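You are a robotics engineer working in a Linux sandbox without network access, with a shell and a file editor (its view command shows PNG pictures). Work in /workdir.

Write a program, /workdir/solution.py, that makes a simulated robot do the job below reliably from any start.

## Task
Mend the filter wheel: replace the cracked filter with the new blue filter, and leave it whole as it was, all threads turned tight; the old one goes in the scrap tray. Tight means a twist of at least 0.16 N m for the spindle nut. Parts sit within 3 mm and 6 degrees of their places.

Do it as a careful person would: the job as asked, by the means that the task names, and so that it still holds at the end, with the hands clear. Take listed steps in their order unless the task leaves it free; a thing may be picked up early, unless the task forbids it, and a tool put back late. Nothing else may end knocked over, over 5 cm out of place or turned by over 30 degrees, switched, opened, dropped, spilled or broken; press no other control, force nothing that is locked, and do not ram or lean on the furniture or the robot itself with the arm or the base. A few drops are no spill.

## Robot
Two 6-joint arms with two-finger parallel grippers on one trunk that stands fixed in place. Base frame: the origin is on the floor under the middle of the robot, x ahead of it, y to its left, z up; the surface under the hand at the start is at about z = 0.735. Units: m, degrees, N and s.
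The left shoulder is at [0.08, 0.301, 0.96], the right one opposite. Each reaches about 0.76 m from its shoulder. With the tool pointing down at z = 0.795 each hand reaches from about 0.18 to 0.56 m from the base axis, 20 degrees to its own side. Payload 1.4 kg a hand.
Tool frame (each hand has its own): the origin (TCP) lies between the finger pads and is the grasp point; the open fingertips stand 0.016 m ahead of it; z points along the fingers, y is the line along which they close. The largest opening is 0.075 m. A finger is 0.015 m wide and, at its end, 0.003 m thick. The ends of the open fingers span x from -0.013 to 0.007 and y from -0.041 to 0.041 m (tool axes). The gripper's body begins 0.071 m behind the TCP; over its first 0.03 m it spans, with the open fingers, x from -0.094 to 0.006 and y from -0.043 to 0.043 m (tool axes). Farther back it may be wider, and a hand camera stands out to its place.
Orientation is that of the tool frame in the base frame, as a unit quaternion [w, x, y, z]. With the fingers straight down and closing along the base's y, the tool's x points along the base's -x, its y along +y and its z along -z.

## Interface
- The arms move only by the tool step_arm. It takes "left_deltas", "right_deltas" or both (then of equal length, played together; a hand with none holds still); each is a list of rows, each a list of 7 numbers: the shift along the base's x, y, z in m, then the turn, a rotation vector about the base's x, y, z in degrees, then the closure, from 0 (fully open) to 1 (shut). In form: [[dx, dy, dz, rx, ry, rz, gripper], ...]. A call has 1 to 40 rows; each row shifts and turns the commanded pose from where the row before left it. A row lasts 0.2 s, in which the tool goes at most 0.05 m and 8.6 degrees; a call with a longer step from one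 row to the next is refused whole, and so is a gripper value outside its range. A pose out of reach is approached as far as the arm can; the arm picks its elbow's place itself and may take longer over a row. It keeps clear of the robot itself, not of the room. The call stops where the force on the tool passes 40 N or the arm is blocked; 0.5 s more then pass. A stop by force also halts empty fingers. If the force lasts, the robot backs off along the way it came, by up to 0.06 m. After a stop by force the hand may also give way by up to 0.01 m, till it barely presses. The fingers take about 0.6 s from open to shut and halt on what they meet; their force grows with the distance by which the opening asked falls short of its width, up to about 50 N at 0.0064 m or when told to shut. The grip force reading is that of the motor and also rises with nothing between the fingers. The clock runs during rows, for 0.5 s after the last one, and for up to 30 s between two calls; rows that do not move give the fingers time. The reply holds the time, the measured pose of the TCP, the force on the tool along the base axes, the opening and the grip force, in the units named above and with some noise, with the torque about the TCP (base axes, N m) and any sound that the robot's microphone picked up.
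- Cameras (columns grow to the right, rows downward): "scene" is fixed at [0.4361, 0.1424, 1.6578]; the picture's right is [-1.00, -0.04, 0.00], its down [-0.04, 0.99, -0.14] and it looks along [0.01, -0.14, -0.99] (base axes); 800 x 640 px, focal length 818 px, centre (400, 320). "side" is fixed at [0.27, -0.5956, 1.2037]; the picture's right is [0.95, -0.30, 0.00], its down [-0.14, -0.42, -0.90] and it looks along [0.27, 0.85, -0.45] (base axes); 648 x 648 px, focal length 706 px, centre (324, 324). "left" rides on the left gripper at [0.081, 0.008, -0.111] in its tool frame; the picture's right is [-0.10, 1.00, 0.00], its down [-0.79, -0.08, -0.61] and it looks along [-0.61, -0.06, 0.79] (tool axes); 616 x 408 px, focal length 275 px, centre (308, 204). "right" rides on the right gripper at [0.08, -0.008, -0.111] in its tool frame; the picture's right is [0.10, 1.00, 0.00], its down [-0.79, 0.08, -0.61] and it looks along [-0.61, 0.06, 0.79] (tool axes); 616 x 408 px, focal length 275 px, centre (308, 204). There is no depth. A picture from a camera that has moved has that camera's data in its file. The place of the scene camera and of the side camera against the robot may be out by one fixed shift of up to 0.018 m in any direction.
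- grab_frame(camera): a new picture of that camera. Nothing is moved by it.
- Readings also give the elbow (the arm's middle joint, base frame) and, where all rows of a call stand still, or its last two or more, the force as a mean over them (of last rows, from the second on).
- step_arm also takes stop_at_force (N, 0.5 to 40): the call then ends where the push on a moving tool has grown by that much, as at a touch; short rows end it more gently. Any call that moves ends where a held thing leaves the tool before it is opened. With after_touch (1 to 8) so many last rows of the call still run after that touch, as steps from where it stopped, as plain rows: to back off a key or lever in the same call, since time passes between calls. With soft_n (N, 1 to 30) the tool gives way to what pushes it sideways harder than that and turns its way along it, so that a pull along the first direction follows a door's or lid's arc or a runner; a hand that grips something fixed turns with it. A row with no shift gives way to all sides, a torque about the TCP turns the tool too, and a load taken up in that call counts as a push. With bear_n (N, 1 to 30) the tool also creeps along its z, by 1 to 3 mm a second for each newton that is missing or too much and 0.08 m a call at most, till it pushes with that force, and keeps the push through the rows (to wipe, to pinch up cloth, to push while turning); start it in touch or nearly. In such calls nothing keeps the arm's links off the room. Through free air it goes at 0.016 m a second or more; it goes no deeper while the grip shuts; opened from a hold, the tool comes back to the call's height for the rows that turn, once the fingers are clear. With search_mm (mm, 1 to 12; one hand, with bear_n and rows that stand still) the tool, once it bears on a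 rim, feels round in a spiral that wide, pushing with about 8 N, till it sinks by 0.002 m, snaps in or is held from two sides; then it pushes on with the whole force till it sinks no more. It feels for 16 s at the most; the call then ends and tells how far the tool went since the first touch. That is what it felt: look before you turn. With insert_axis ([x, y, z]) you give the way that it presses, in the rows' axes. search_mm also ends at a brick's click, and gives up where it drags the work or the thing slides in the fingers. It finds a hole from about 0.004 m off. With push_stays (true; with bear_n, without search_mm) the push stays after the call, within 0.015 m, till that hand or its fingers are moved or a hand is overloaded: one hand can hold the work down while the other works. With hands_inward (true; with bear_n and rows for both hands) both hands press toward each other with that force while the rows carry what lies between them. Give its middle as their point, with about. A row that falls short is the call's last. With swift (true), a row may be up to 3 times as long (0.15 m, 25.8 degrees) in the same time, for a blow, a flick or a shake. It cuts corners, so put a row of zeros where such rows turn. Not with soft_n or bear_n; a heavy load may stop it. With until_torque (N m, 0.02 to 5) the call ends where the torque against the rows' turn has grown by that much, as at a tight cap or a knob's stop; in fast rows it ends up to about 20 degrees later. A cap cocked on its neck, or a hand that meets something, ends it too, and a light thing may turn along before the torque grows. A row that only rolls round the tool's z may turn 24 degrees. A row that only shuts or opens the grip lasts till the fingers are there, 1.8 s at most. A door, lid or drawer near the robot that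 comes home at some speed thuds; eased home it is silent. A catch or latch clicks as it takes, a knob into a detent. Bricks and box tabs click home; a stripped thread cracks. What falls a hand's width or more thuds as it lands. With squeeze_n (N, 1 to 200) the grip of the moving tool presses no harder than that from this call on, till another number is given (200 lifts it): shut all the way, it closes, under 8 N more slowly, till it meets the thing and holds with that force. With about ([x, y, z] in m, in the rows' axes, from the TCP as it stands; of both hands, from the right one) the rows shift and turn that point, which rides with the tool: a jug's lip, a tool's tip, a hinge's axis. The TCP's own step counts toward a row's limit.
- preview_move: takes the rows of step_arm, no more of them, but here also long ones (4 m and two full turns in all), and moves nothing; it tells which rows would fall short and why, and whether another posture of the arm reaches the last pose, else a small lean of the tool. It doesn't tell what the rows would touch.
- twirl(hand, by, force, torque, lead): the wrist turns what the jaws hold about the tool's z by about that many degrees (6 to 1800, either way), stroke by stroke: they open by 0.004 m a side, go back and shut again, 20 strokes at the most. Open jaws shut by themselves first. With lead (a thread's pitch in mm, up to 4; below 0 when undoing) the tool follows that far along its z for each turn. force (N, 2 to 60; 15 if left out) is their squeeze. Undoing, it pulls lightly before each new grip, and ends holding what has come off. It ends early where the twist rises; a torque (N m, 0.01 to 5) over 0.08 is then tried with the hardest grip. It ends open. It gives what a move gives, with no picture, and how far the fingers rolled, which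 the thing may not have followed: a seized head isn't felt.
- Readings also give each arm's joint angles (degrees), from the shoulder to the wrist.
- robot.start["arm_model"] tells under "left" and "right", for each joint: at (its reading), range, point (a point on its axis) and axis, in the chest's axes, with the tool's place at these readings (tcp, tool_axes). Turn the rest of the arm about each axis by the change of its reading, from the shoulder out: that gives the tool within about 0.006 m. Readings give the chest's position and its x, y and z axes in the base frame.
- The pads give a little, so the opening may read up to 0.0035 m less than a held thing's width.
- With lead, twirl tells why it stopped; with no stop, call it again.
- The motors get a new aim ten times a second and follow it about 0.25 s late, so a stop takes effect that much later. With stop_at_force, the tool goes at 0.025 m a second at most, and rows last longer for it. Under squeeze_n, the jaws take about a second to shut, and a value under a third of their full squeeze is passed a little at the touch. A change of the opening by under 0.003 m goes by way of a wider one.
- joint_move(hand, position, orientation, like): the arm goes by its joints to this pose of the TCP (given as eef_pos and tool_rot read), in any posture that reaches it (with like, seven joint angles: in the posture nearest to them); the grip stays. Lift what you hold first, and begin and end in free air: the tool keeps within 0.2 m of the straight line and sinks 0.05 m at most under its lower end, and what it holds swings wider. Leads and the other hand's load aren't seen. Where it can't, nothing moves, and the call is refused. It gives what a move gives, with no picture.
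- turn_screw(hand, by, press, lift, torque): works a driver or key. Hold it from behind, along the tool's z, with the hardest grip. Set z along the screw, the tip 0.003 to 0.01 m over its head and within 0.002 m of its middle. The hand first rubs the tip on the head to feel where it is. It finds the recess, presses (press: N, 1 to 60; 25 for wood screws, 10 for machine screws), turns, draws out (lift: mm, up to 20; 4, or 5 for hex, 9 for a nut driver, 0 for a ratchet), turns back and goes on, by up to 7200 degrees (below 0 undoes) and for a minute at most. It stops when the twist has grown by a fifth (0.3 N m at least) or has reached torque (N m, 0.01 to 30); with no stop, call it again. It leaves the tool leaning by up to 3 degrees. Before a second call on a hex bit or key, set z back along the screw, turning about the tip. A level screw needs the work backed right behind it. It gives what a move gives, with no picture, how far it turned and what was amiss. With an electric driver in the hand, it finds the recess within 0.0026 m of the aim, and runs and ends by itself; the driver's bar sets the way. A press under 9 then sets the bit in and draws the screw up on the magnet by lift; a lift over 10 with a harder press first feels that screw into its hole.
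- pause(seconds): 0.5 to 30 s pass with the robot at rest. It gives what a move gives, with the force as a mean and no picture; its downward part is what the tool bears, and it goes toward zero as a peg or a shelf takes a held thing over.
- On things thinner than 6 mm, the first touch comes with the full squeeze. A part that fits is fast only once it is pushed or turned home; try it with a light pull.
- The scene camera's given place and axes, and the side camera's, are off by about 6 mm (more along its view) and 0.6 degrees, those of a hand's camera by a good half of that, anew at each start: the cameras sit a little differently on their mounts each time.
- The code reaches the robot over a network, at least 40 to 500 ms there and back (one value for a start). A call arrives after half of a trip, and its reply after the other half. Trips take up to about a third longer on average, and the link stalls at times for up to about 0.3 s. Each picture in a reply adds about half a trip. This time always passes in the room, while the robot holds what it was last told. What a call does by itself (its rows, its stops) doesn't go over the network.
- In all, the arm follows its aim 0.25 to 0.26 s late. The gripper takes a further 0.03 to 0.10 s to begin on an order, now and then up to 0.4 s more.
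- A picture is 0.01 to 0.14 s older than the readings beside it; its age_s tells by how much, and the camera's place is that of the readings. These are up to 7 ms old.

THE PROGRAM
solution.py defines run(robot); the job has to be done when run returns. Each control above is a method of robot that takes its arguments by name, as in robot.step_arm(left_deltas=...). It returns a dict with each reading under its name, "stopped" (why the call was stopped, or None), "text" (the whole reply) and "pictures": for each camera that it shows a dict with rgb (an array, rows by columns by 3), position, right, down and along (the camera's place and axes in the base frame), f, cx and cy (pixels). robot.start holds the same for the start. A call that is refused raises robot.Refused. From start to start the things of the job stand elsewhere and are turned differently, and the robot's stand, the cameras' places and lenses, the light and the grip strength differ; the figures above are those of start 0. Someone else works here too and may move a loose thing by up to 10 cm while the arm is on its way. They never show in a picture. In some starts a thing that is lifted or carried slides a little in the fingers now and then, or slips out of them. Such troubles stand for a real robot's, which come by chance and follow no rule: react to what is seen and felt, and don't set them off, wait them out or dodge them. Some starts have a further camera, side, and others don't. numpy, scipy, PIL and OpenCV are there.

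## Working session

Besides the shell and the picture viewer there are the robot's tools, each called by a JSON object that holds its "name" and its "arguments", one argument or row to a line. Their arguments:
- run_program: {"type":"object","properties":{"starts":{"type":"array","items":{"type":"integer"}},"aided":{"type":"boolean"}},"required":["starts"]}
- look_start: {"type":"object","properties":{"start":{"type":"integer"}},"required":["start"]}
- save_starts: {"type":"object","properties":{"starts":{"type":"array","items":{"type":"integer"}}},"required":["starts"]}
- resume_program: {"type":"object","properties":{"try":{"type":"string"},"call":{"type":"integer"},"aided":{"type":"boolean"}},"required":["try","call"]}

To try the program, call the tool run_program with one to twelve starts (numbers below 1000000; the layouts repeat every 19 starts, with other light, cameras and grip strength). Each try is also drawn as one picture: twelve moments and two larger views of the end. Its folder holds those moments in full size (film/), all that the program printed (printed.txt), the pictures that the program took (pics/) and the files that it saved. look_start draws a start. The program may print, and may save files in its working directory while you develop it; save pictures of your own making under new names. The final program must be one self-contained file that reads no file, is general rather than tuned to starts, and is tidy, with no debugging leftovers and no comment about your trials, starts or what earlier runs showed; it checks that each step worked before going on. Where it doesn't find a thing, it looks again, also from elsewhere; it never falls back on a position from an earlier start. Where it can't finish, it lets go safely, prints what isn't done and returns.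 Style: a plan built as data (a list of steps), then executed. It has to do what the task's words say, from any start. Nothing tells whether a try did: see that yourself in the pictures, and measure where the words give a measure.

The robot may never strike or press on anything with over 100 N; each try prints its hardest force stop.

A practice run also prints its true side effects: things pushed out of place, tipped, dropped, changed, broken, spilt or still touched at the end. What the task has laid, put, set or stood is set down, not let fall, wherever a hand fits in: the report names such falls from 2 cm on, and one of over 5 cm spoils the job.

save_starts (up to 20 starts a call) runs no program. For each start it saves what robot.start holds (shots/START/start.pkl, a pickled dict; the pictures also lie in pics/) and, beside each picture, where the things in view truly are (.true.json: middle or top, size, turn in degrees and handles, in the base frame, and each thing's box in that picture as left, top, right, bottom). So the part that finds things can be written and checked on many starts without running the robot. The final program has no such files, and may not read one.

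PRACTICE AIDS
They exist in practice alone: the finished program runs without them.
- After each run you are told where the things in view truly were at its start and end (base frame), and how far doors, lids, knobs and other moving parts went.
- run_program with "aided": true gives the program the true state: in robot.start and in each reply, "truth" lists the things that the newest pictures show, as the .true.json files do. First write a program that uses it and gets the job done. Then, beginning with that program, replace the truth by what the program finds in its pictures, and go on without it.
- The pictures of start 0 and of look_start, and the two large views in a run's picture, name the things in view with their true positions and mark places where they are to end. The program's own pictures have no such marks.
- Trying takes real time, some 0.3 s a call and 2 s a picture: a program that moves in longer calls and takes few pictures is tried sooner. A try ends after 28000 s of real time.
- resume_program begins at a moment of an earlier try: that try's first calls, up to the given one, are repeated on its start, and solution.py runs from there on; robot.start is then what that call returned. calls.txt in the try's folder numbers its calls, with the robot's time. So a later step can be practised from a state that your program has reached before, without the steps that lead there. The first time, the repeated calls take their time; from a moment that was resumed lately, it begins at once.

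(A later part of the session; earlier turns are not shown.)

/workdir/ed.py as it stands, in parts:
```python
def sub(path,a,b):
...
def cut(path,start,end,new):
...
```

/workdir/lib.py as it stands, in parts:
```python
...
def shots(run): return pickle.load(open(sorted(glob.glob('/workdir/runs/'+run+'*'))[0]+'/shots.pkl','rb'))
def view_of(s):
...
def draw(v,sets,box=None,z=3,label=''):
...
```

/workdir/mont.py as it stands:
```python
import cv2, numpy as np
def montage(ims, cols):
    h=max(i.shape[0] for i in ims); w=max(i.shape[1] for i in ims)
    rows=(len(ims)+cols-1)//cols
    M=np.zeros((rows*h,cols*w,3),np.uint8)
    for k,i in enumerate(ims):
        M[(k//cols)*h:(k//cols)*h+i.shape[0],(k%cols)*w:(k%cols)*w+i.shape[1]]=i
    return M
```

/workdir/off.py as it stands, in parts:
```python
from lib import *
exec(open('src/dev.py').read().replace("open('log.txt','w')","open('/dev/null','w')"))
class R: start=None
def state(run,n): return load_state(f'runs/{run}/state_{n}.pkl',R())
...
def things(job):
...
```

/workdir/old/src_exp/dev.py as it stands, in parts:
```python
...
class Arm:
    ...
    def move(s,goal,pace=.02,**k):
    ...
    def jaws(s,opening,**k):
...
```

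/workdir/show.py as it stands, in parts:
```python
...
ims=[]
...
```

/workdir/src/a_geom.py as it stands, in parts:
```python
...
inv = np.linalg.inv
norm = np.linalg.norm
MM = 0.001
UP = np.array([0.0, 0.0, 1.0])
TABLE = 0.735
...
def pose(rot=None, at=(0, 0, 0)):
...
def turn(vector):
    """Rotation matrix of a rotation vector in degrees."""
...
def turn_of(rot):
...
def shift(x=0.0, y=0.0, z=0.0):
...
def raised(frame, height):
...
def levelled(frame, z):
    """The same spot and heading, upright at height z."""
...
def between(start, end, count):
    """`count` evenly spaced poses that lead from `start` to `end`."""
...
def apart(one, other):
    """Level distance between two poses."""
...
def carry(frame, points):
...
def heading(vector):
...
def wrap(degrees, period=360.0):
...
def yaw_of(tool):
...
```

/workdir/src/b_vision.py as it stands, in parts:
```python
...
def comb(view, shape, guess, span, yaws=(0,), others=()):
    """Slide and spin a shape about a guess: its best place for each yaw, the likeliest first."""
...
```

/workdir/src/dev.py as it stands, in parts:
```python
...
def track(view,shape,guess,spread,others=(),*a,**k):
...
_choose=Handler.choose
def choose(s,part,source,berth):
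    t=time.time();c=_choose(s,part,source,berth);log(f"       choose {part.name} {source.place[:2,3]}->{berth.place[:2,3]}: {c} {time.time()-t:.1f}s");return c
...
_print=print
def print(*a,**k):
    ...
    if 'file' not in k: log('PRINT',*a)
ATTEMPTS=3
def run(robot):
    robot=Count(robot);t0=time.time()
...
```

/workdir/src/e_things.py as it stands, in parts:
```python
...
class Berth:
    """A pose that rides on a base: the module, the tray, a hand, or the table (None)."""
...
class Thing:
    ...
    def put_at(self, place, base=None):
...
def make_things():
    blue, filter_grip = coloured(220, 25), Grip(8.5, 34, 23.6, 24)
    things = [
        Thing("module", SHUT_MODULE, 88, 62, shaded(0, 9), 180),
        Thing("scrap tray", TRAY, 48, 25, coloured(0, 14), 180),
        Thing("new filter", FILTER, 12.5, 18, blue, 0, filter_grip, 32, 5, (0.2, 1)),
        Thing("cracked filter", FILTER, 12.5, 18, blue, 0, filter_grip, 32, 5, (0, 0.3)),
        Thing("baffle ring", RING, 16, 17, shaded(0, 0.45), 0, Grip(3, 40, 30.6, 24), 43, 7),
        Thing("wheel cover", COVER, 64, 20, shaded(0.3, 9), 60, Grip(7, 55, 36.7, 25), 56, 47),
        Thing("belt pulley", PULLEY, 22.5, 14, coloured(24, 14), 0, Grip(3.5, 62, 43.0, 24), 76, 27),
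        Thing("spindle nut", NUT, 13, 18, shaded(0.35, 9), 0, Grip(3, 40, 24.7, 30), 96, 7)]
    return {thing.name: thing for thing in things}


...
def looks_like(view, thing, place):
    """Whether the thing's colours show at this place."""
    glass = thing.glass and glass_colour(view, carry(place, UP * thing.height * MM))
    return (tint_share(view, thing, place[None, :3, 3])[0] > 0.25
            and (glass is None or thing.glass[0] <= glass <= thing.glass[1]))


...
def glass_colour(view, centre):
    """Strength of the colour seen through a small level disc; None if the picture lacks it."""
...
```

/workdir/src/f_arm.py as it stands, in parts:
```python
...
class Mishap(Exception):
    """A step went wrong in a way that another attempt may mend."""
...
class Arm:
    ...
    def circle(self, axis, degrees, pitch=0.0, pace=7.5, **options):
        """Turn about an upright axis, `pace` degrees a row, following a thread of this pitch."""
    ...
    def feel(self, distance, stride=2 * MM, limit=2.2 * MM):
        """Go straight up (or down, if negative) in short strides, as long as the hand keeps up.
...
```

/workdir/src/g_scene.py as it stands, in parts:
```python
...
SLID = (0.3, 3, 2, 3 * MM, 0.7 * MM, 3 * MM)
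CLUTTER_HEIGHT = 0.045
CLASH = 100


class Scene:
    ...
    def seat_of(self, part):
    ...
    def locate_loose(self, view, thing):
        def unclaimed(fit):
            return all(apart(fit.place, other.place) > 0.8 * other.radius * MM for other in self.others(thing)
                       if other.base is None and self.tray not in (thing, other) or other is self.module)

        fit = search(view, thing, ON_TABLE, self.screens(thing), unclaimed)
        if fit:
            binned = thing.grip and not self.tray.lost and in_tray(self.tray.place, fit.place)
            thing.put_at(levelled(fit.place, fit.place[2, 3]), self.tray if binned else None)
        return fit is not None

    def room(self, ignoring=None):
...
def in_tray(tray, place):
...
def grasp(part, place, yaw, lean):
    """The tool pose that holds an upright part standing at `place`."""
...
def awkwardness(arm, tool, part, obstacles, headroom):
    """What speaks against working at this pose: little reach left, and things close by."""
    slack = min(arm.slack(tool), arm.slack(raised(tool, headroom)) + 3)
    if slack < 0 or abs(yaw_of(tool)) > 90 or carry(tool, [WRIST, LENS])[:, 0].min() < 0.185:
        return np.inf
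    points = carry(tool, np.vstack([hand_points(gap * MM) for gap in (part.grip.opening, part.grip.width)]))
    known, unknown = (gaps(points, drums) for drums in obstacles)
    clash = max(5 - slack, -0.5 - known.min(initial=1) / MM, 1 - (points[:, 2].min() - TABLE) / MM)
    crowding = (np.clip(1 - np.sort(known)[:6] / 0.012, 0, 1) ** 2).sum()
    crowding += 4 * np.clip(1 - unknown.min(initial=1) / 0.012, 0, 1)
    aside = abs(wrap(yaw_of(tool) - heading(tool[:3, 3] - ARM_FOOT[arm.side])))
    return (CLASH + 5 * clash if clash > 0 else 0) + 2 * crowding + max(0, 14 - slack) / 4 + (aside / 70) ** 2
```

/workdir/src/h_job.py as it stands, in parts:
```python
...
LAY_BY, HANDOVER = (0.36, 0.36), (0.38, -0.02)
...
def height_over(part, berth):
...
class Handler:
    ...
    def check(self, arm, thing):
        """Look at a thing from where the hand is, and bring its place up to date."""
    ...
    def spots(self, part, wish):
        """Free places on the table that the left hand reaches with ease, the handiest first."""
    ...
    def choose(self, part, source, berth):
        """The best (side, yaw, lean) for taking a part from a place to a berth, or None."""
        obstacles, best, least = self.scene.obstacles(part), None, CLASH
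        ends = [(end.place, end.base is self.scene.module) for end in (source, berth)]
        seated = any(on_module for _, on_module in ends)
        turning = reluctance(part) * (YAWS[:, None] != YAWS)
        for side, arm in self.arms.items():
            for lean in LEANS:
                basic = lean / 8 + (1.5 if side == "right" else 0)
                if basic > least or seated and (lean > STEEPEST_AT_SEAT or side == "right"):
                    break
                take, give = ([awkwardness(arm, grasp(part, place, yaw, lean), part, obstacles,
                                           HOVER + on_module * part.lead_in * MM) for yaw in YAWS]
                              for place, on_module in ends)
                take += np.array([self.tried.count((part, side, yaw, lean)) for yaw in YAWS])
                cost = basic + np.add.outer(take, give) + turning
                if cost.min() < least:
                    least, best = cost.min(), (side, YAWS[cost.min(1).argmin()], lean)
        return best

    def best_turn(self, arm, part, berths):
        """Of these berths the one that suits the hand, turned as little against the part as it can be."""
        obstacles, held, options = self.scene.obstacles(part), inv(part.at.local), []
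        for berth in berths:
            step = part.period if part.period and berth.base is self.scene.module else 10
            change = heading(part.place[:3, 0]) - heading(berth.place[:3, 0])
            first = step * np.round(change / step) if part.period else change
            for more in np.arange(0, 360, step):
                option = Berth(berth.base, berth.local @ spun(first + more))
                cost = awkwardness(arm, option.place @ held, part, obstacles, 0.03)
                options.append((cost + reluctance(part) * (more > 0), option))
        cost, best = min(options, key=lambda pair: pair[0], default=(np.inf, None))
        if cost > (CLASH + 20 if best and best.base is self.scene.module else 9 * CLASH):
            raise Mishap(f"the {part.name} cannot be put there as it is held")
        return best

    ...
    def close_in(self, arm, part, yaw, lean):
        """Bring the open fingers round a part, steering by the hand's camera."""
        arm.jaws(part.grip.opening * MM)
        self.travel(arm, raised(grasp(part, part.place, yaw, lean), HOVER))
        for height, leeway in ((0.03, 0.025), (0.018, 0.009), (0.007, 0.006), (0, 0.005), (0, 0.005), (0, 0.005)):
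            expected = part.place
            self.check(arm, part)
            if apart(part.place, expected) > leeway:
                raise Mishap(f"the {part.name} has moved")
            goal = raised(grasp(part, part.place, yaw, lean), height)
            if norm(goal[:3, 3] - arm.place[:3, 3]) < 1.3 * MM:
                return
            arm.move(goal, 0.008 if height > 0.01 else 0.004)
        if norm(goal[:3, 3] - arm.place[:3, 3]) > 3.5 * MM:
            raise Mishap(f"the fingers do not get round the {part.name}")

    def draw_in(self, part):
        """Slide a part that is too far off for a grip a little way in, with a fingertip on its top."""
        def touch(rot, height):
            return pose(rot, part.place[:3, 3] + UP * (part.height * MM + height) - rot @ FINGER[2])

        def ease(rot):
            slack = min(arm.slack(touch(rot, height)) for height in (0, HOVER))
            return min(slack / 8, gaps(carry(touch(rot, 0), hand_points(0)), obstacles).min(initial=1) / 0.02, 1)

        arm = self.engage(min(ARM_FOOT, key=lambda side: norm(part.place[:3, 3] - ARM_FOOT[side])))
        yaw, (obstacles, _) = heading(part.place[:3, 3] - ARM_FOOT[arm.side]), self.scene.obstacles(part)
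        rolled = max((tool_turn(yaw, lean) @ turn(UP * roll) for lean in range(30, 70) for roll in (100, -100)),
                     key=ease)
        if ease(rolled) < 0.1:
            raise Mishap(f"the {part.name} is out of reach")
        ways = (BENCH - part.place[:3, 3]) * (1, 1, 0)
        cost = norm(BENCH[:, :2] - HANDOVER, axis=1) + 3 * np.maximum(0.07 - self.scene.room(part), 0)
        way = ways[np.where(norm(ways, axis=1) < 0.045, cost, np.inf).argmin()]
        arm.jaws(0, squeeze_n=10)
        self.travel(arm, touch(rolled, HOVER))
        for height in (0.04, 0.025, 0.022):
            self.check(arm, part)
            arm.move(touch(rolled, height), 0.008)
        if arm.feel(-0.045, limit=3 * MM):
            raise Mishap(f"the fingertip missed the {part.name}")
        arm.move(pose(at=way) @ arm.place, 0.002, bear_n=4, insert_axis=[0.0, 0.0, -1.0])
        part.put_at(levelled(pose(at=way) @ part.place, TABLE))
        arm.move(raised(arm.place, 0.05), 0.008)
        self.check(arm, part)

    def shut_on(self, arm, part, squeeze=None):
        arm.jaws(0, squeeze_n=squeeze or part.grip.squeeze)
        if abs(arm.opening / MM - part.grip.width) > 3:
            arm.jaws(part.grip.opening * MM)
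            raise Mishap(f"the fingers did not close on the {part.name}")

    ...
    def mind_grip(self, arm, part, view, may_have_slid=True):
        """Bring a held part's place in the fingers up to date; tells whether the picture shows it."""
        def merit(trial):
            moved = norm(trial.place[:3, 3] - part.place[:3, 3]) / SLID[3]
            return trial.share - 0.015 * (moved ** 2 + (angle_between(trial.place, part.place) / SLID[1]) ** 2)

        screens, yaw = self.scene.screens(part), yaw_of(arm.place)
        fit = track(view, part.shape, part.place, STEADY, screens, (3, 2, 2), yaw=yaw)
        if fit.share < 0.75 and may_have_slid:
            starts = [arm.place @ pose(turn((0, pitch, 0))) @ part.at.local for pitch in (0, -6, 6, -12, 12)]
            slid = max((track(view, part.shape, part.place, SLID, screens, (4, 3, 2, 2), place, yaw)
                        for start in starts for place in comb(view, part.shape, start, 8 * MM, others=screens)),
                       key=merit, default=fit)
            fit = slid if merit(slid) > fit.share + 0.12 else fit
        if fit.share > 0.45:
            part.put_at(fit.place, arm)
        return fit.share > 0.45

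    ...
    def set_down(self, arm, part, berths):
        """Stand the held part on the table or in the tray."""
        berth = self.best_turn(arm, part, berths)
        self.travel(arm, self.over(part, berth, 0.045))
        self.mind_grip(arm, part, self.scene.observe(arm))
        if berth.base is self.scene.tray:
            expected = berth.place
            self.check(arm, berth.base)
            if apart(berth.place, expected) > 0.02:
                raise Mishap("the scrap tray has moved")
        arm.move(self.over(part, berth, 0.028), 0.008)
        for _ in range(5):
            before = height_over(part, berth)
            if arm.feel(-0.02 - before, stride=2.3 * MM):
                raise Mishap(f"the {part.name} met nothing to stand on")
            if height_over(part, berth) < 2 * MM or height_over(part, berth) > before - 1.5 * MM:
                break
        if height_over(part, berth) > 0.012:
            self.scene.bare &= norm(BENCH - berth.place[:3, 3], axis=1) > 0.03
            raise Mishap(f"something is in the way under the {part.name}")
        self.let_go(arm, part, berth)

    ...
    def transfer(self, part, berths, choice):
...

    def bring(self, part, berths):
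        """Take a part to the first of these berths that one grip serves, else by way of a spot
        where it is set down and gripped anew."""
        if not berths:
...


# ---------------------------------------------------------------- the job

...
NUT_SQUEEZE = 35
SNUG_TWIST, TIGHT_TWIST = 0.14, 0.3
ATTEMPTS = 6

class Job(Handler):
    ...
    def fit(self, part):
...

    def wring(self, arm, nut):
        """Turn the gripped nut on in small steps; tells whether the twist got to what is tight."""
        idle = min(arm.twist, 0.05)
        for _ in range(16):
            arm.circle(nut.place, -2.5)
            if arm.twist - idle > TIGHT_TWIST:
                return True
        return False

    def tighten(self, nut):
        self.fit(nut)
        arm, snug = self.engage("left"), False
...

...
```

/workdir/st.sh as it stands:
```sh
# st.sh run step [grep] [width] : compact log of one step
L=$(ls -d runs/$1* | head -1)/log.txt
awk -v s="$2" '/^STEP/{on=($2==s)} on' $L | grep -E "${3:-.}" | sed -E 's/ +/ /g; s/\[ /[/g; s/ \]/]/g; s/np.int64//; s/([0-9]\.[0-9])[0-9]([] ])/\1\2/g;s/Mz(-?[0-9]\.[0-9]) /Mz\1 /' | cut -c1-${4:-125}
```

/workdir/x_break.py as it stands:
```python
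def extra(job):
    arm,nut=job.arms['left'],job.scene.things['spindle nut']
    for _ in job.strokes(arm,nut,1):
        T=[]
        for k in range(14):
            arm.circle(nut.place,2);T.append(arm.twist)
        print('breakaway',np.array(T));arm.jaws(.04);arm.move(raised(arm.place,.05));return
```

```bash
cd /workdir && sh st.sh 025_start9 9 "." 130 | grep -v "choose\|near share\|look#" | awk '/ pick /{on=1} on' | cut -c1-105 | head -75
```

```text
 628 t890 l pick n5 cmd[-0.1 0.0 19.4] got[-1.3 0.7 19.3] at[-224.1 56.1 43.9] y0 l16 F[1.4 -0.5 -4.9] Mz
 629 t892 l travel n4 cmd[0.3 -0.0 68.3] got[0.4 0.1 69.0] at[-223.7 56.3 113.0] y0 l16 F[0.4 -0.3 -3.] M
 630 t895 l travel n10 cmd[225.4 -58.8 46.4] got[221.2 -56.8 44.3] at[-2.4 -0.5 157.3] y0 l16 F[-9.7 2.5 
 belief-truth wheel cover [-0.6 -0.2 0.3] tilt0/0.1
 fit mind_grip share0.8 n274 d[-0.0 0.0 0.0] turn[0. 0.0 -0.]
 632 t898 l line_up n4 cmd[-0.5 -0.6 -18.6] got[0.8 -0.7 -18.5] at[-0.2 0.0 139.7] y0 l16 F[8.1 -1.6 -0.5
 belief-truth wheel cover [0.0 0.2 0.8] tilt1/0.1
 fit mind_grip share0.4 n155 d[-0.6 -0.0 -0.5] turn[-0.0 -0.4 -0.5]
 634 t900 l line_up n2 cmd[0.9 -0.2 -4.9] got[0.3 -0.4 -5.5] at[-1.1 -0.2 133.1] y1 l15 F[0.7 -0.1 0.8] M
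 belief-truth wheel cover [-0.9 0.3 0.5] tilt0/0.2
 fit mind_grip share0.4 n159 d[0.0 -0.0 -0.0] turn[-0.1 -0.0 -0.2]
 636 t901 l line_up n1 cmd[-0.0 0.5 -2.9] got[-0.1 0.9 -3.2] at[-0.6 0.3 130.7] y1 l15 F[4.4 -1.6 0.1] Mz
 belief-truth wheel cover [-0.3 -0.0 0.2] tilt0/0.4
 fit mind_grip share0.4 n150 d[0.0 -0.0 -0.0] turn[0.0 -0.0 0.1]
 638 t903 l feel n1 cmd[-0.0 0.0 -2.2] got[0. 0.2 -1.4] at[-0.8 0.0 129.3] y1 l15 F[-2.8 0.9 -1.9] Mz-0.0
 639 t904 l feel n1 cmd[-0.0 0.0 -2.2] got[0.3 -0.0 -2.9] at[-0.5 0.0 126.3] y1 l15 F[6.4 -1. -0.7] Mz-0.
 640 t905 l feel n1 cmd[-0.0 0.0 -2.2] got[0.4 -0.4 -1.3] at[-0.1 -0.3 125.0] y1 l15 F[4.7 -2. 0.] Mz0.0 
 641 t906 l feel n1 cmd[-0.0 0.0 -2.2] got[-0.8 -0.2 -3.4] at[-0.9 -0.5 121.6] y1 l15 F[2.5 -0.9 -1.] Mz0
 642 t907 l feel n1 cmd[-0.0 0.0 -2.2] got[0.8 0.3 -2.4] at[-0.1 -0.2 119.2] y1 l15 F[-3.2 0.8 -0.3] Mz0.
 643 t908 l feel n1 cmd[-0.0 0. -2.2] got[-0.3 0.2 -2.0] at[-0.5 0.0 117.1] y1 l15 F[-9.9 1.8 -1.7] Mz0.0
 644 t910 l feel n1 cmd[-0.0 0. -2.2] got[-0.1 -0.3 -2.9] at[-0.7 -0.2 114.2] y1 l15 F[-1.4 0.6 -1.7] Mz-
 645 t910 l feel n1 cmd[-0.0 0. -2.2] got[0.5 0.3 -0.7] at[-0.1 0.0 113.5] y1 l15 F[0. 0.4 0.8] Mz-0.0 w3
 646 t912 l feel n1 cmd[-0.0 0. -2.2] got[-0.2 -0.4 -2.4] at[-0.4 -0.3 111.0] y1 l15 F[-0.4 -0.1 -0.6] Mz
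 647 t913 l feel n1 cmd[-0.0 0. -2.2] got[-0.2 0.0 -3.3] at[-0.6 -0.2 107.7] y1 l15 F[-9.5 2.3 -1.8] Mz0.
 648 t914 l feel n1 cmd[-0.0 0. -2.2] got[0.4 0. -0.6] at[-0.2 -0.2 107.0] y1 l15 F[5.2 -1.2 -0.1] Mz0.0 
 649 t915 l feel n1 cmd[-0.0 0. -2.2] got[0.0 0.2 -2.1] at[-0.2 -0.0 104.9] y1 l15 F[0.7 0.5 -0.3] Mz-0.0
 650 t916 l feel n1 cmd[-0.0 0. -2.2] got[-0.1 -0.2 -3.0] at[-0.4 -0.2 101.9] y1 l15 F[-4.2 1.4 -1.4] Mz-
 651 t917 l feel n1 cmd[-0.0 0. -2.2] got[-0.2 -0.1 -2.3] at[-0.7 -0.3 99.6] y1 l15 F[1.8 -0.6 -1.3] Mz0.
 652 t918 l feel n1 cmd[-0.0 0. -2.2] got[0.7 -0.0 -2.] at[-0.0 -0.4 97.6] y1 l15 F[4.6 -1.2 -1.8] Mz-0.0
 653 t919 l feel n1 cmd[-0.0 0. -2.2] got[-0.1 0.2 -1.7] at[-0.2 -0.2 95.9] y1 l15 F[-0.5 0.2 -0.5] Mz-0.
 654 t920 l feel n1 cmd[-0.0 0. -2.2] got[-0.3 -0.2 -2.4] at[-0.5 -0.4 93.5] y1 l15 F[1. -0.6 0.2] Mz0.0 
 655 t921 l feel n1 cmd[-0.0 0. -2.2] got[0.1 0.2 -1.9] at[-0.4 -0.2 91.6] y1 l15 F[-0.5 1.3 -0.4] Mz-0.0
 656 t922 l feel n1 cmd[-0.0 0. -2.2] got[0.2 0.1 -2.5] at[-0.2 -0.1 89.0] y1 l15 F[1.6 -1.1 -0.7] Mz0.0 
 657 t923 l feel n1 cmd[-0.0 0. -2.2] got[-0.1 -0.0 -3.1] at[-0.4 -0.1 85.9] y1 l15 F[-4.5 0.4 -0.7] Mz-0
 658 t924 l feel n1 cmd[-0.0 0. -2.2] got[0. -0.4 -1.6] at[-0.4 -0.6 84.3] y1 l15 F[1.2 -0.1 1.4] Mz-0.0 
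 659 t925 l feel n1 cmd[-0.0 0. -2.2] got[0.1 0.1 -0.3] at[-0.2 -0.4 84.0] y1 l15 F[-3.7 2.1 1.7] Mz-0.0 
 660 t926 l feel n1 cmd[0.0 -0. 2.4] got[0.0 0.2 1.1] at[-0.1 -0.2 85.1] y1 l15 F[-5.2 1.9 -0.8] Mz-0.0 w
 661 t935 l jiggle n39 cmd[-0.0 0. -2.4] got[0.1 -0.7 -0.8] at[-0.0 -1.0 84.2] y1 l15 F[8.8 -1.3 2.3] Mz-
 662 t936 l jiggle n1 cmd[0.0 -0. 1.6] got[0.1 0.9 0.1] at[0.1 -0.0 84.3] y1 l15 F[-4.9 0.9 -0.4] Mz-0.0 
 belief-truth wheel cover [-0.5 -0.1 0.2] tilt0/0.3
 fit mind_grip share0.4 n139 d[-0.1 -0.0 0.2] turn[-0.1 -0.0 0.8]
 664 t940 l insert n16 cmd[0.5 -0.1 60.8] got[-0.4 0.0 57.6] at[-0.5 -0.1 142.4] y1 l15 F[-7.4 1.5 -3.4] 
 belief-truth wheel cover [-0.0 0.2 0.7] tilt0/0.2
 fit mind_grip share0.4 n149 d[0.1 0. -0.1] turn[-0.0 -0.1 0.3]
 666 t942 l line_up n2 cmd[-1.1 0.8 -7.6] got[-1.5 1.1 -6.9] at[-0.9 0.3 135.0] y0 l15 F[6.1 -1.5 -1.4] M
 belief-truth wheel cover [-0.5 -0.6 0.2] tilt0/0.2
 fit mind_grip share0.4 n154 d[0.0 -0.0 -0.1] turn[0.0 -0.0 0.6]
 668 t944 l line_up n1 cmd[1.5 -0.3 -3.5] got[1.7 -0.1 -1.4] at[-0.2 0.1 133.1] y-1 l15 F[0.5 -0.8 -0.7] 
 belief-truth wheel cover [-0.5 -0.6 0.0] tilt0/0.3
 fit mind_grip share0.4 n158 d[0.0 0. -0.0] turn[0.0 -0.0 0.0]
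 670 t946 l line_up n1 cmd[-0.3 0.6 -2.4] got[-0.2 0.5 -2.5] at[-0.2 -0.1 130.9] y-0 l15 F[7.5 -2.1 -0.7]
 belief-truth wheel cover [-0.3 -0.4 0.7] tilt0/0.1
 fit mind_grip share0.4 n157 d[-0.0 0.0 0.0] turn[-0.0 0.0 0.0]
 672 t948 l feel n1 cmd[-0.0 0.0 -2.2] got[-0.1 -0.0 -2.6] at[-0.9 -0.4 127.6] y-1 l15 F[-9.1 1.5 -1.8] M
 673 t949 l feel n1 cmd[-0.0 0.0 -2.2] got[-0.3 -0.6 -2.2] at[-1.3 -1.1 125.4] y-1 l15 F[1. 0.2 0.1] Mz0.
 674 t950 l feel n1 cmd[-0.0 0.0 -2.2] got[0.6 0.4 -1.7] at[-0.7 -0.6 123.7] y-1 l15 F[-0.4 0.3 -0.5] Mz0
 675 t951 l feel n1 cmd[-0.0 0.0 -2.2] got[-0.3 0.0 -2.2] at[-1.1 -0.6 121.5] y-1 l15 F[0.5 0.5 -0.8] Mz0
 676 t952 l feel n1 cmd[-0.0 0. -2.2] got[0.1 0.1 -2.1] at[-0.9 -0.5 119.3] y-1 l15 F[7.5 -2.7 -1.8] Mz0.
 677 t953 l feel n1 cmd[-0.0 0. -2.2] got[-0.5 0.0 -2.7] at[-1.4 -0.4 116.5] y-1 l15 F[-3.5 0.9 -1.1] Mz-
 678 t954 l feel n1 cmd[-0.0 0. -2.2] got[0.0 -0.6 -2.4] at[-1.4 -1.0 114.1] y-1 l15 F[1.5 -0.1 -0.7] Mz0
 679 t955 l feel n1 cmd[-0.0 0. -2.2] got[0.1 -0.1 -2.6] at[-1.3 -1.1 111.4] y-1 l15 F[4.1 -0.7 -1.2] Mz0
 680 t956 l feel n1 cmd[-0.0 0. -2.2] got[0.1 0.1 -2.1] at[-1.2 -1.0 109.3] y-1 l15 F[2.9 -1.2 0.5] Mz0.0
 681 t957 l feel n1 cmd[-0.0 0. -2.2] got[0.1 -0.2 -2.7] at[-1.1 -1.2 106.6] y-1 l15 F[2.6 -0.5 -1.4] Mz-
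 682 t958 l feel n1 cmd[-0.0 0. -2.2] got[-0.0 -0.0 -2.3] at[-1.1 -1.2 104.3] y-1 l15 F[0.6 -0.3 -0.5] Mz
 683 t959 l feel n1 cmd[-0.0 0. -2.2] got[0.3 0.1 -2.1] at[-0.8 -1.1 102.1] y-1 l15 F[7.5 -1.6 -2.1] Mz0.
 684 t960 l feel n1 cmd[-0.0 0. -2.2] got[0.2 -0.2 -2.2] at[-0.6 -1.3 99.9] y-1 l15 F[4. -1.6 0.4] Mz-0.0
 685 t961 l feel n1 cmd[-0.0 0. -2.2] got[-0.5 0.4 -2.5] at[-1.2 -0.9 97.4] y-1 l15 F[0. -0.6 -1.6] Mz0.0
 686 t962 l feel n1 cmd[-0.0 0. -2.2] got[0.4 0.5 -2.1] at[-0.8 -0.4 95.3] y-1 l15 F[-0.4 -0.4 -0.5] Mz0.
 687 t963 l feel n1 cmd[-0.0 0. -2.2] got[0.0 -0.8 -1.7] at[-0.8 -1.2 93.5] y-1 l15 F[-0.3 -0.4 -0.2] Mz-
 688 t965 l feel n1 cmd[-0.0 0. -2.2] got[0.4 0.5 -2.4] at[-0.4 -0.7 91.1] y-1 l15 F[7.7 -1.7 -1.2] Mz0.0
 689 t966 l feel n1 cmd[-0.0 0. -2.2] got[0.0 -0.2 -2.6] at[-0.3 -0.9 88.4] y-1 l15 F[0.4 0.1 -0.2] Mz0.0
 690 t967 l feel n1 cmd[-0.0 0. -2.2] got[-0.2 0.5 -2.4] at[-0.6 -0.4 86.0] y-1 l15 F[-1.5 -0.1 -1.5] Mz0
 691 t968 l feel n1 cmd[-0.0 0. -2.2] got[-0.5 -0.4 -2.2] at[-1.2 -0.8 83.8] y-1 l15 F[-3.8 0.4 -0.8] Mz-
 692 t969 l feel n1 cmd[-0.0 0. -2.2] got[0. 0.5 -0.4] at[-1.2 -0.3 83.4] y-1 l15 F[-1.4 0.3 2.1] Mz-0.0 
 693 t970 l feel n1 cmd[-0.0 0. -2.2] got[0.1 -0.1 -0.4] at[-1.1 -0.4 83.0] y-1 l15 F[3.9 -1.1 6.4] Mz0.0
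```

```bash
cd /workdir && python3 show.py 025_start9 | tr ' ' '\n' | grep "line_up\|sink" | tr '\n' ' '; python3 - <<'EOF'
from lib import *
S=shots('025_start9')
ks=[k for k,s in enumerate(S) if s['step']==9 and s['tag'] in('l:line_up','l:sink')]
print(ks)
ims=[]
for k in ks[0],ks[2],ks[4]:
    v=view_of(S[k]);ims.append(draw(v,S[k]['marks'][-1:],(140,40,480,330),1.8,str(k)))
cv2.imwrite('v/a.png',np.hstack(ims))
EOF
```

```text
123:l:line_up 124:l:line_up 125:l:line_up 126:l:line_up 127:l:sink 136:l:line_up 137:l:line_up 138:l:line_up 139:l:line_up 140:l:line_up 141:l:line_up 142:l:line_up 143:l:sink 151:l:line_up 152:l:line_up 153:l:line_up 154:l:line_up 155:l:sink 156:l:line_up 157:l:line_up 158:l:line_up 159:l:line_up 160:l:sink 161:l:line_up 162:l:line_up 163:l:line_up 164:l:sink 165:l:line_up 166:l:line_up 167:l:line_up 168:l:sink 177:l:line_up 178:l:line_up 179:l:line_up 180:l:line_up 181:l:sink 189:l:line_up 190:l:line_up 191:l:line_up 192:l:line_up 193:l:line_up 194:l:line_up 195:l:line_up 196:l:sink 204:l:line_up 205:l:line_up 206:l:line_up 207:l:sink [151, 152, 153, 154, 155, 156, 157, 158, 159, 160, 161, 162, 163, 164, 165, 166, 167, 168, 177, 178, 179, 180, 181]
```

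View /workdir/v/a.png

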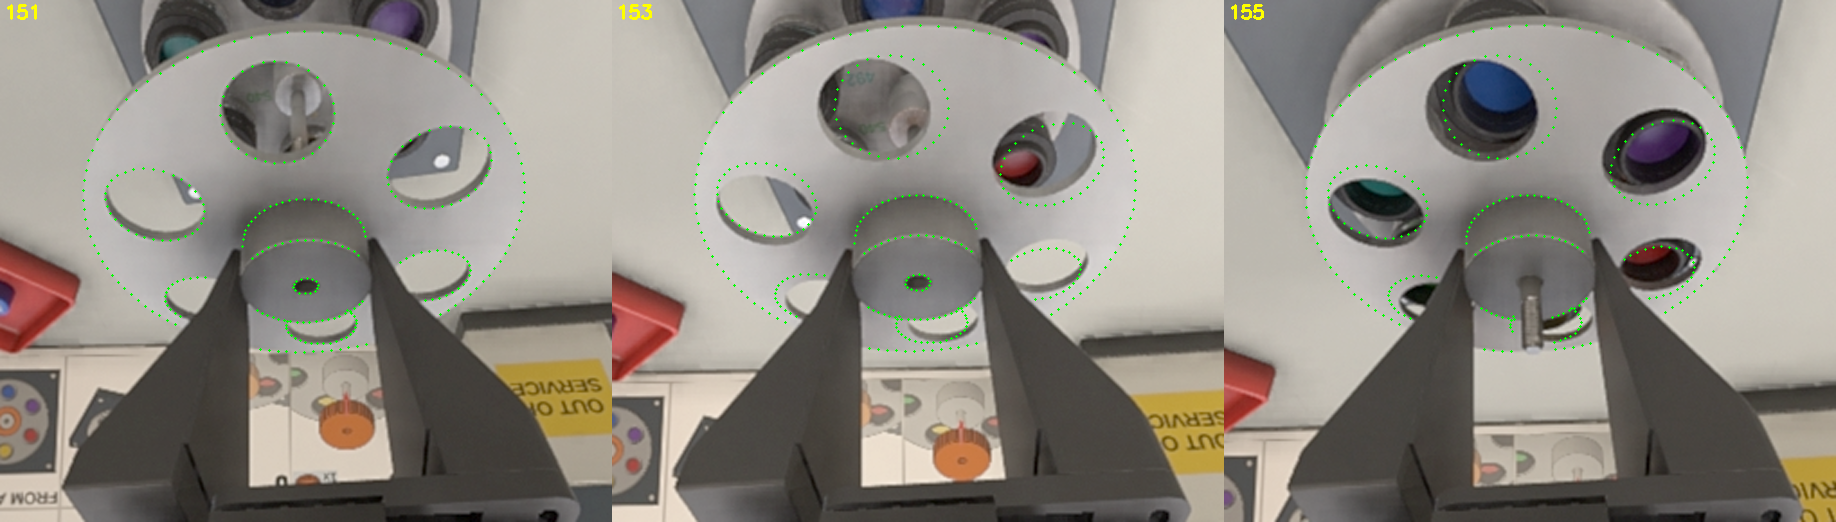

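```bash
cd /workdir && cat > slides.py <<'EOF'
from lib import *
# in-hand truth pose over time: flags changes between successive pictures of one hold
for run in sorted(glob.glob('runs/'+sys.argv[1]+'*')):
    S=pickle.load(open(run+'/shots.pkl','rb'));prev=None;out=[]
    for k,s in enumerate(S):
        held=[n for n,(p,b,l) in s['places'].items() if b in('left','right')]
        M=[t for t in s['truth'] if t['name']=='filter module']
        if not held or not M or not s['sure']: 
            if not held: prev=None
            continue
        n=held[0];mod=s['places']['module'][0];R=turn(UP*wrap(heading(mod[:3,0])-M[0]['yaw'],180))
        T=[(mod[:3,3]+R@(np.array(t['centre'])-(*M[0]['centre'][:2],TABLE)),t) for t in s['truth'] if n.split()[-1] in t['name'] and t['name']!='filter module']
        if not T: continue
        c,t=min(T,key=lambda e:norm(e[0]-s['tool'][:3,3]))
        if norm(c-s['tool'][:3,3])>.04: continue
        cur=(n,carry(inv(s['tool']),c)*1e3,wrap(t['yaw']-yaw_of(s['tool'])),t['tilt'])
        if prev and prev[0]==n and (norm(cur[1]-prev[1])>2.2 or abs(wrap(cur[2]-prev[2]))>3 or abs(cur[3]-prev[3])>2):
            out.append(f"  #{k} {s['tag']} {n} d{cur[1]-prev[1]} dyaw{wrap(cur[2]-prev[2]):.1f} tilt{prev[3]}->{cur[3]}")
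        prev=cur
    print(run);[print(o) for o in out]
EOF
python3 slides.py 025
```

```text
runs/025_start1
runs/025_start10
  #154 l:line_up baffle ring d[ 0.52 -0.88 -0.61] dyaw0.6 tilt1->4
runs/025_start11
runs/025_start12
runs/025_start13
runs/025_start14
runs/025_start2
runs/025_start3
runs/025_start4
runs/025_start6
runs/025_start8
runs/025_start9
  #152 l:line_up wheel cover d[ 0.81 -0.44  0.18] dyaw4.5 tilt0->1
```

```bash
cd /workdir && for s in 1 2 3 9 10 13; do echo "== $s: $(grep ' wring ' runs/025_start$s/log.txt | sed -E 's/.* y(-?[0-9]+) .*Mz(-?[0-9.]+) .*/\1:\2/' | tr '\n' ' ')"; grep breakaway runs/025_start$s/printed.txt; done; echo; for s in 1 2 3 9 10 13; do grep ' unscrew n' runs/025_start$s/log.txt | head -1 | cut -c1-170; done
```

```text
== 1: 21:0.16 18:0.20 16:0.24 14:0.34 12:0.35 9:0.39 
breakaway [-0.25 -0.2  -0.26 -0.25 -0.27 -0.21 -0.23 -0.19 -0.17 -0.07 -0.11 -0.07 -0.06 -0.03]
== 2: 43:0.19 41:0.24 38:0.25 36:0.27 33:0.31 31:0.29 29:0.28 27:0.28 23:0.23 21:0.22 18:0.21 15:0.12 13:0.17 11:0.29 9:0.36 
breakaway [-0.27 -0.34 -0.38 -0.31 -0.29 -0.37 -0.21 -0.26 -0.24 -0.23 -0.16 -0.14 -0.14 -0.1 ]
== 3: 48:0.28 46:0.29 43:0.28 41:0.28 38:0.34 
breakaway [-0.29 -0.3  -0.31 -0.3  -0.18 -0.2  -0.18 -0.18 -0.19 -0.16 -0.11 -0.09 -0.07 -0.06]
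== 9: 45:0.27 
breakaway [-0.21 -0.21 -0.23 -0.1  -0.17 -0.16 -0.12 -0.09 -0.07 -0.03 -0.09 -0.03 -0.07 -0.05]
== 10: 45:0.15 43:0.22 41:0.21 38:0.20 36:0.28 34:0.33 31:0.38 
breakaway [-0.28 -0.36 -0.31 -0.28 -0.26 -0.23 -0.25 -0.19 -0.12 -0.14 -0.13 -0.08 -0.08 -0.07]
== 13: 56:0.19 54:0.18 51:0.17 49:0.27 
breakaway [-0.28 -0.21 -0.2  -0.17 -0.15 -0.16 -0.16 -0.09 -0.05 -0.07 -0.07 -0.09 -0.07 -0.05]

  32 t43 l unscrew n16 cmd[ 2.68 -2.06  0.36] got[-0.41 -2.59  0.16] at[ -0.78  -2.1  111.61] y44 l16 F[-3.   1.9  0.5] Mz-0.08 w24.3
  32 t48 l unscrew n16 cmd[-4.15 -0.31 -0.55] got[-0.99 -0.89  1.09] at[ -1.39  -0.18 109.84] y43 l9 F[ 1.5 -0.9 -0.1] Mz-0.12 w24.9
  31 t47 l unscrew n16 cmd[ 0.64 -2.82  1.01] got[-1.   -1.74 -0.18] at[ -0.63  -0.21 109.95] y49 l10 F[-7.7  0.2  1.3] Mz-0.03 w24.4
  32 t55 l unscrew n16 cmd[-2.93 -1.45  0.66] got[-0.79 -2.9  -0.05] at[ -1.5  -2.1 110.1] y46 l13 F[-9.5  3.1 -0.5] Mz-0.08 w24.8
  29 t43 l unscrew n16 cmd[-0.68 -1.46  0.91] got[-1.15 -0.35  0.42] at[ -1.57  -0.01 109.32] y46 l9 F[-8.2  1.6 -1.2] Mz-0.06 w24.6
  29 t43 l unscrew n16 cmd[ 1.34 -0.86 -0.05] got[ 0.34 -0.16  0.3 ] at[  0.3    0.16 111.14] y57 l11 F[-6.2  0.2 -0.1] Mz-0.06 w24.5
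```

```bash
cd /workdir && cat ed.py && cp -r src old/src_025 && cat > e.py <<'EOF'
from ed import *
G,H,E='src/g_scene.py','src/h_job.py','src/e_things.py'
# table term out, steeper clash
sub(G,'''    clash = max(5 - slack, -0.5 - known.min(initial=1) / MM, 1 - (points[:, 2].min() - TABLE) / MM)
''','''    clash = max(5 - slack, -0.5 - known.min(initial=1) / MM)
''')
sub(G,"(CLASH + 5 * clash if","(CLASH + 40 * clash if")
sub(G,"CLASH = 100\n","CLASH, TOLERABLE = 100, 250\n")
# far fits onto the table
sub(G,'''        if fit:
            binned = thing.grip and not self.tray.lost and in_tray(self.tray.place, fit.place)
            thing.put_at(levelled(fit.place, fit.place[2, 3]), self.tray if binned else None)
''','''        if fit:
            place, ray = fit.place, fit.place[:3, 3] - view.eye
            if thing is self.tray or norm(ray) > 0.25:
                place = pose(at=ray * (TABLE - place[2, 3]) / ray[2]) @ place
            binned = thing.grip and not self.tray.lost and in_tray(self.tray.place, place)
            thing.put_at(levelled(place, place[2, 3]), self.tray if binned else None)
''')
sub(G,'''                       if other.base is None and self.tray not in (thing, other) or other is self.module)''',
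'''                       if not isinstance(other.base, Arm) and self.tray not in (thing, other, thing.base)
                       or other is self.module)''')
sub(E,'''    """Whether the thing's colours show at this place."""
    glass = thing.glass and glass_colour(view, carry(place, UP * thing.height * MM))
''','''    """Whether the thing's colours show at this place. Glass, which may glare, is judged only in a new place."""
    anew = thing.glass and (thing.at is None or apart(place, thing.place) > 0.02)
    glass = glass_colour(view, carry(place, UP * thing.height * MM)) if anew else None
''')
# chooser
sub(H,'''        """The best (side, yaw, lean) for taking a part from a place to a berth, or None."""
        obstacles, best, least = self.scene.obstacles(part), None, CLASH''','''        """The cost and the (side, yaw, lean) of the best grip that takes a part from a place to a berth."""
        obstacles, best, least = self.scene.obstacles(part), None, np.inf''')
sub(H,'''YAWS[cost.min(1).argmin()], lean)
        return best''','''YAWS[cost.min(1).argmin()], lean)
        return least, best''')
sub(H,"if cost > (CLASH + 20 if best and best.base is self.scene.module else 9 * CLASH):","if cost > TOLERABLE * (10 if best and best.base is None else 1):")
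cut(H,"    def bring(self, part, berths):","# ---------------------------------------------------------------- the job",'''    def routes(self, part, berths):
        """Ways to these berths as (cost, first berth, grip): with one grip, then by way of a spot
        where the part is set down and gripped anew."""
        for berth in berths:
            cost, grip = self.choose(part, part.at, berth)
            yield cost, berth, grip
        for spot in islice(self.spots(part, HANDOVER), 5):
            cost, grip = self.choose(part, part.at, spot)
            if cost < TOLERABLE:
                yield cost + 20 + min(self.choose(part, spot, berth)[0] for berth in berths), spot, grip

    def bring(self, part, berths):
        """Take a part to one of these berths: by the first route that is clear, else by the least tight."""
        if not berths:
            raise Mishap(f"there is no room for the {part.name}")
        if isinstance(part.base, Arm):
            return self.transfer(part, berths, None)
        for _ in range(4):
            least, stop, grip = TOLERABLE, None, None
            for route in self.routes(part, berths):
                least, stop, grip = min((least, stop, grip), route, key=lambda option: option[0])
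                if least < CLASH:
                    break
            if stop is None:
                break
            self.transfer(part, [stop], grip)
            if any(stop is berth for berth in berths):
                return
        raise Mishap(f"no grip takes the {part.name} to its place")


''')
cut(H,"    def draw_in(self, part):","    def shut_on(","")
# closing in
cut(H,"        for height, leeway in ((0.03, 0.025)","    def shut_on(",'''        for height, leeway in ((0.03, 0.025), (0.018, 0.009), (0.007, 0.006), (0, 0.005)):
            expected = part.place
            self.check(arm, part)
            if apart(part.place, expected) > leeway:
                raise Mishap(f"the {part.name} has moved")
            arm.move(raised(grasp(part, part.place, yaw, lean), height), 0.008 if height > 0.01 else 0.004)
        for leeway in (1.3, 1.7, 2.2, 2.8, 3.5):
            self.check(arm, part)
            goal = grasp(part, part.place, yaw, lean)
            error = norm(goal[:3, 3] - arm.place[:3, 3]) / MM
            if error < leeway:
                return
            if error > 8:
                break
            arm.move(between(arm.place, goal, 3)[1], 0.004)
        raise Mishap(f"the fingers do not get round the {part.name}")

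''')
# slid: yaw too
sub(H,'''            slid = max((track(view, part.shape, part.place, SLID, screens, (4, 3, 2, 2), place, yaw)
                        for start in starts for place in comb(view, part.shape, start, 8 * MM, others=screens)),
''','''            spins = range(-15, 16, 3) if part.period else (0,)
            slid = max((track(view, part.shape, part.place, SLID, screens, (4, 3, 2, 2), place, yaw)
                        for start in starts for place in comb(view, part.shape, start, 8 * MM, spins, screens)[:1]),
''')
# set down: press on when still high
sub(H,'''        for _ in range(5):
            before = height_over(part, berth)
            if arm.feel(-0.02 - before, stride=2.3 * MM):
                raise Mishap(f"the {part.name} met nothing to stand on")
            if height_over(part, berth) < 2 * MM or height_over(part, berth) > before - 1.5 * MM:
                break
''','''        for _ in range(5):
            before = height_over(part, berth)
            if arm.feel(-0.02 - before, 2.3 * MM, 4.5 * MM if 4 * MM < before < 0.024 else 2.2 * MM):
                raise Mishap(f"the {part.name} met nothing to stand on")
            if height_over(part, berth) < 2 * MM or height_over(part, berth) > before - 1.5 * MM and before < 0.024:
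                break
''')
cut(H,"    def wring(self, arm, nut):","    def tighten(",'''    def wring(self, arm, nut):
        """Turn the nut on in small steps with the hardest grip; tells whether it got tight."""
        arm.jaws(0, squeeze_n=60)
        twists, held = [], 0
        while held < AMPLE_TWIST and len(twists) < 16:
            arm.circle(nut.place, -2.5)
            twists.append(arm.twist)
            held = max(held, sum(twists[-3:]) / 3)
        return held > TIGHT_TWIST

''')
sub(H,"SNUG_TWIST, TIGHT_TWIST = 0.14, 0.3\nATTEMPTS = 6","SNUG_TWIST, TIGHT_TWIST, AMPLE_TWIST = 0.14, 0.25, 0.31      # N m as read, with the wrist's friction\nATTEMPTS = 8")
sub('src/dev.py',"ATTEMPTS=3\n","ATTEMPTS=5\n")
EOF
python3 e.py && sh build.sh None None x_break.py && cat > t5.py <<'EOF'
from off import *
for run,n,name in (('025_start8',6,'cracked filter'),('025_start6',10,'belt pulley'),('025_start11',8,'baffle ring'),('025_start11',6,'cracked filter')):
    j=state(run,n);p=j.scene.things[name];j.scene.tray.put_at(levelled(j.scene.tray.place,TABLE))
    b=Berth(j.scene.tray,shift(z=.004)) if n==6 else j.scene.seat_of(p)
    for r in j.routes(p,[b]):
        print(run,round(r[0],1),r[1].place[:3,3],r[2])
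        if r[0]<CLASH: break
S=shots('025_start9');j=state('025_start9',9);p=j.scene.things['wheel cover'];a=j.arms['left']
class A: pass
for k in (152,153,155):
    s=S[k];arm=A();arm.place=s['tool'];p.put_at(s['places'][p.name][0],arm);b=p.place
    print(j.mind_grip(arm,p,view_of(s)),turn_of(p.place[:3,:3]@b[:3,:3].T),(p.place-b)[:3,3]*1e3)
EOF
python3 t5.py
```

```text
def sub(path,a,b):
    path='/workdir/src/'+path;s=open(path).read();assert s.count(a)==1,(path,a,s.count(a));open(path,'w').write(s.replace(a,b))
def cut(path,start,end,new):
    path='/workdir/src/'+path;s=open(path).read();assert s.count(start)==1,(start,s.count(start));i=s.index(start);j=s.index(end,i+len(start)) if end else len(s);open(path,'w').write(s[:i]+new+s[j:])
module [0.5, 0.15, 0.735] False 0.0
scrap tray [0.654, -0.051, 0.714] False 0.0
new filter [0.546, -0.011, 0.736] False 0.0
cracked filter [0.455, 0.147, 0.767] False 0.0
baffle ring [0.431, 0.32, 0.735] False 0.0
wheel cover [0.44, 0.461, 0.736] False 0.0
belt pulley [0.3, 0.301, 0.733] False 0.0
spindle nut [0.361, 0.36, 0.734] False 0.0
cracked filter [ 0.65 -0.05  0.72] right
      -80   -70   -60   -50   -40   -30   -20   -10     0    10    20    30    40    50    60    70    80
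 29 reach reach reach reach reach reach reach reach reach reach reach reach reach reach reach reach reach
 33 reach reach reach reach reach reach reach reach reach reach reach reach reach reach reach reach reach
 37 reach reach reach reach reach reach reach reach reach reach t 9.8 t 9.8 reach reach reach reach reach
 41 reach reach reach reach reach reach reach reach t 9.9 t 9.9 t 9.9 t 9.9 t 9.9 t 9.9 reach reach reach
 45 reach reach reach reach reach reach reach t10.0 t10.0 t10.0 t10.0 t10.0 t10.0 t10.0 t10.0 reach reach
 48 reach reach reach reach reach reach t10.0 t10.0 t10.0 t10.0 t10.0 t10.0 t10.0 t10.0 t10.0 reach reach
 51 reach reach reach reach reach reach t10.1 t10.1 t10.1 t10.1 t10.1 t10.1 t10.1 t10.1 t10.1 t10.1 reach
cracked filter [ 0.65 -0.05  0.72] left
      -80   -70   -60   -50   -40   -30   -20   -10     0    10    20    30    40    50    60    70    80
 37 reach reach reach reach reach reach reach reach reach reach reach reach reach reach reach reach reach
 41 reach reach reach reach reach reach reach reach reach reach reach reach reach reach reach reach reach
 45 reach reach reach reach reach reach reach reach reach reach reach reach reach reach reach reach reach
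 48 reach reach reach reach reach reach reach reach reach reach reach reach reach reach reach reach reach
 51 reach reach reach reach t10.1 t10.1 t10.1 reach reach reach reach reach reach reach reach reach reach
cracked filter [ 0.38 -0.02  0.73] right
      -80   -70   -60   -50   -40   -30   -20   -10     0    10    20    30    40    50    60    70    80
 29 reach reach   3.4   1.7   1.4   1.0   0.8   0.5   0.4   0.2   0.1   0.0   0.0   0.0   0.1   0.2   0.3
 33 reach reach   4.0   1.7   1.4   1.0   0.8   0.5   0.4   0.2   0.1   0.0   0.0   0.0   0.1   0.2   0.3
 37 reach reach s 1.4   1.7   1.4   1.0   0.8   0.5   0.4   0.2   0.1   0.0   0.0   0.0   0.1   0.2   5.2
 41 reach reach s 4.3   2.1   1.4   1.0   0.8   0.5   0.4   0.2   0.1   0.0   0.0   0.0   0.1   1.1   7.3
 45 reach reach reach   2.8   1.4   1.1   0.8   0.5   0.4   0.2   0.1   0.0   0.0   0.0   0.1   1.2   8.3
 48 reach reach reach   3.5   1.4   1.1   0.8   0.5   0.4   0.2   0.1   0.0   0.0   0.0   0.1   1.1   8.3
 51 reach reach reach s 0.6   1.4   1.1   0.8   0.5   0.4   0.2   0.1   0.0   0.0   0.0   0.1   1.0   8.3Traceback (most recent call last):
  File "/workdir/e.py", line 4, in <module>
    sub(G,'''    clash = max(5 - slack, -0.5 - known.min(initial=1) / MM, 1 - (points[:, 2].min() - TABLE) / MM)
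    ~~~^^^^^^^^^^^^^^^^^^^^^^^^^^^^^^^^^^^^^^^^^^^^^^^^^^^^^^^^^^^^^^^^^^^^^^^^^^^^^^^^^^^^^^^^^^^^^^^^^^^^^^^^^
    ''','''    clash = max(5 - slack, -0.5 - known.min(initial=1) / MM)
    ^^^^^^^^^^^^^^^^^^^^^^^^^^^^^^^^^^^^^^^^^^^^^^^^^^^^^^^^^^^^^^^^^^^
    ''')
    ^^^^
  File "/workdir/ed.py", line 2, in sub
    path='/workdir/src/'+path;s=open(path).read();assert s.count(a)==1,(path,a,s.count(a));open(path,'w').write(s.replace(a,b))
                                ~~~~^^^^^^
FileNotFoundError: [Errno 2] No such file or directory: '/workdir/src/src/g_scene.py'
Traceback (most recent call last):
  File "/workdir/t5.py", line 6, in <module>
    import matplotlib
ModuleNotFoundError: No module named 'matplotlib'
```

```bash
cd /workdir && sed -i "s#G,H,E=.*#G,H,E='g_scene.py','h_job.py','e_things.py'#; s#sub('src/dev.py'#sub('dev.py'#" e.py && python3 e.py && sh build.sh None None x_break.py && cat > t5.py <<'EOF'
from off import *
for run,n,name in (('025_start8',6,'cracked filter'),('025_start6',10,'belt pulley'),('025_start11',8,'baffle ring'),('025_start11',6,'cracked filter')):
    j=state(run,n);p=j.scene.things[name];j.scene.tray.put_at(levelled(j.scene.tray.place,TABLE))
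    b=Berth(j.scene.tray,shift(z=.004)) if n==6 else j.scene.seat_of(p)
    for r in j.routes(p,[b]):
        _print(run,round(r[0],1),r[1].place[:3,3],r[2])
        if r[0]<CLASH: break
S=shots('025_start9');j=state('025_start9',9);p=j.scene.things['wheel cover'];a=j.arms['left']
class A: pass
for k in (152,153,155):
    s=S[k];arm=A();arm.place=s['tool'];p.put_at(s['places'][p.name][0],arm);b=p.place
    _print(j.mind_grip(arm,p,view_of(s)),turn_of(p.place[:3,:3]@b[:3,:3].T),(p.place-b)[:3,3]*1e3)
EOF
sed -i 's/^class R: start=None/from builtins import print as _print\nclass R: start=None/' off.py; sed -i 's/^def choose(s,part,source,berth):/def choose(s,part,source,berth):/' src/dev.py; python3 t5.py
```

```text
Traceback (most recent call last):
  File "/workdir/t5.py", line 6, in <module>
    _print(run,round(r[0],1),r[1].place[:3,3],r[2])
    ^^^^^^
NameError: name '_print' is not defined. Did you mean: 'print'?
```

```bash
cd /workdir && sed -i 's/_print(/print(/' t5.py && python3 t5.py
```

```text
025_start8 inf [ 0.65 -0.05  0.74] None
025_start8 32.2 [ 0.38 -0.02  0.73] ('left', np.int64(-70), 10)
025_start6 4.2 [0.54 0.12 0.81] ('left', np.int64(-10), 19)
025_start11 5.5 [0.45 0.07 0.78] ('left', np.int64(-20), 10)
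025_start11 inf [ 0.68 -0.04  0.74] None
025_start11 33.4 [0.32 0.05 0.73] ('left', np.int64(-10), 10)
True [-0.19 -0.51  4.59] [-0.6  -0.06 -0.73]
True [-0.1   0.01  5.17] [ 0.07 -0.05 -0.14]
True [-0.16 -0.03  6.41] [-0.07 -0.07  0.1 ]
```

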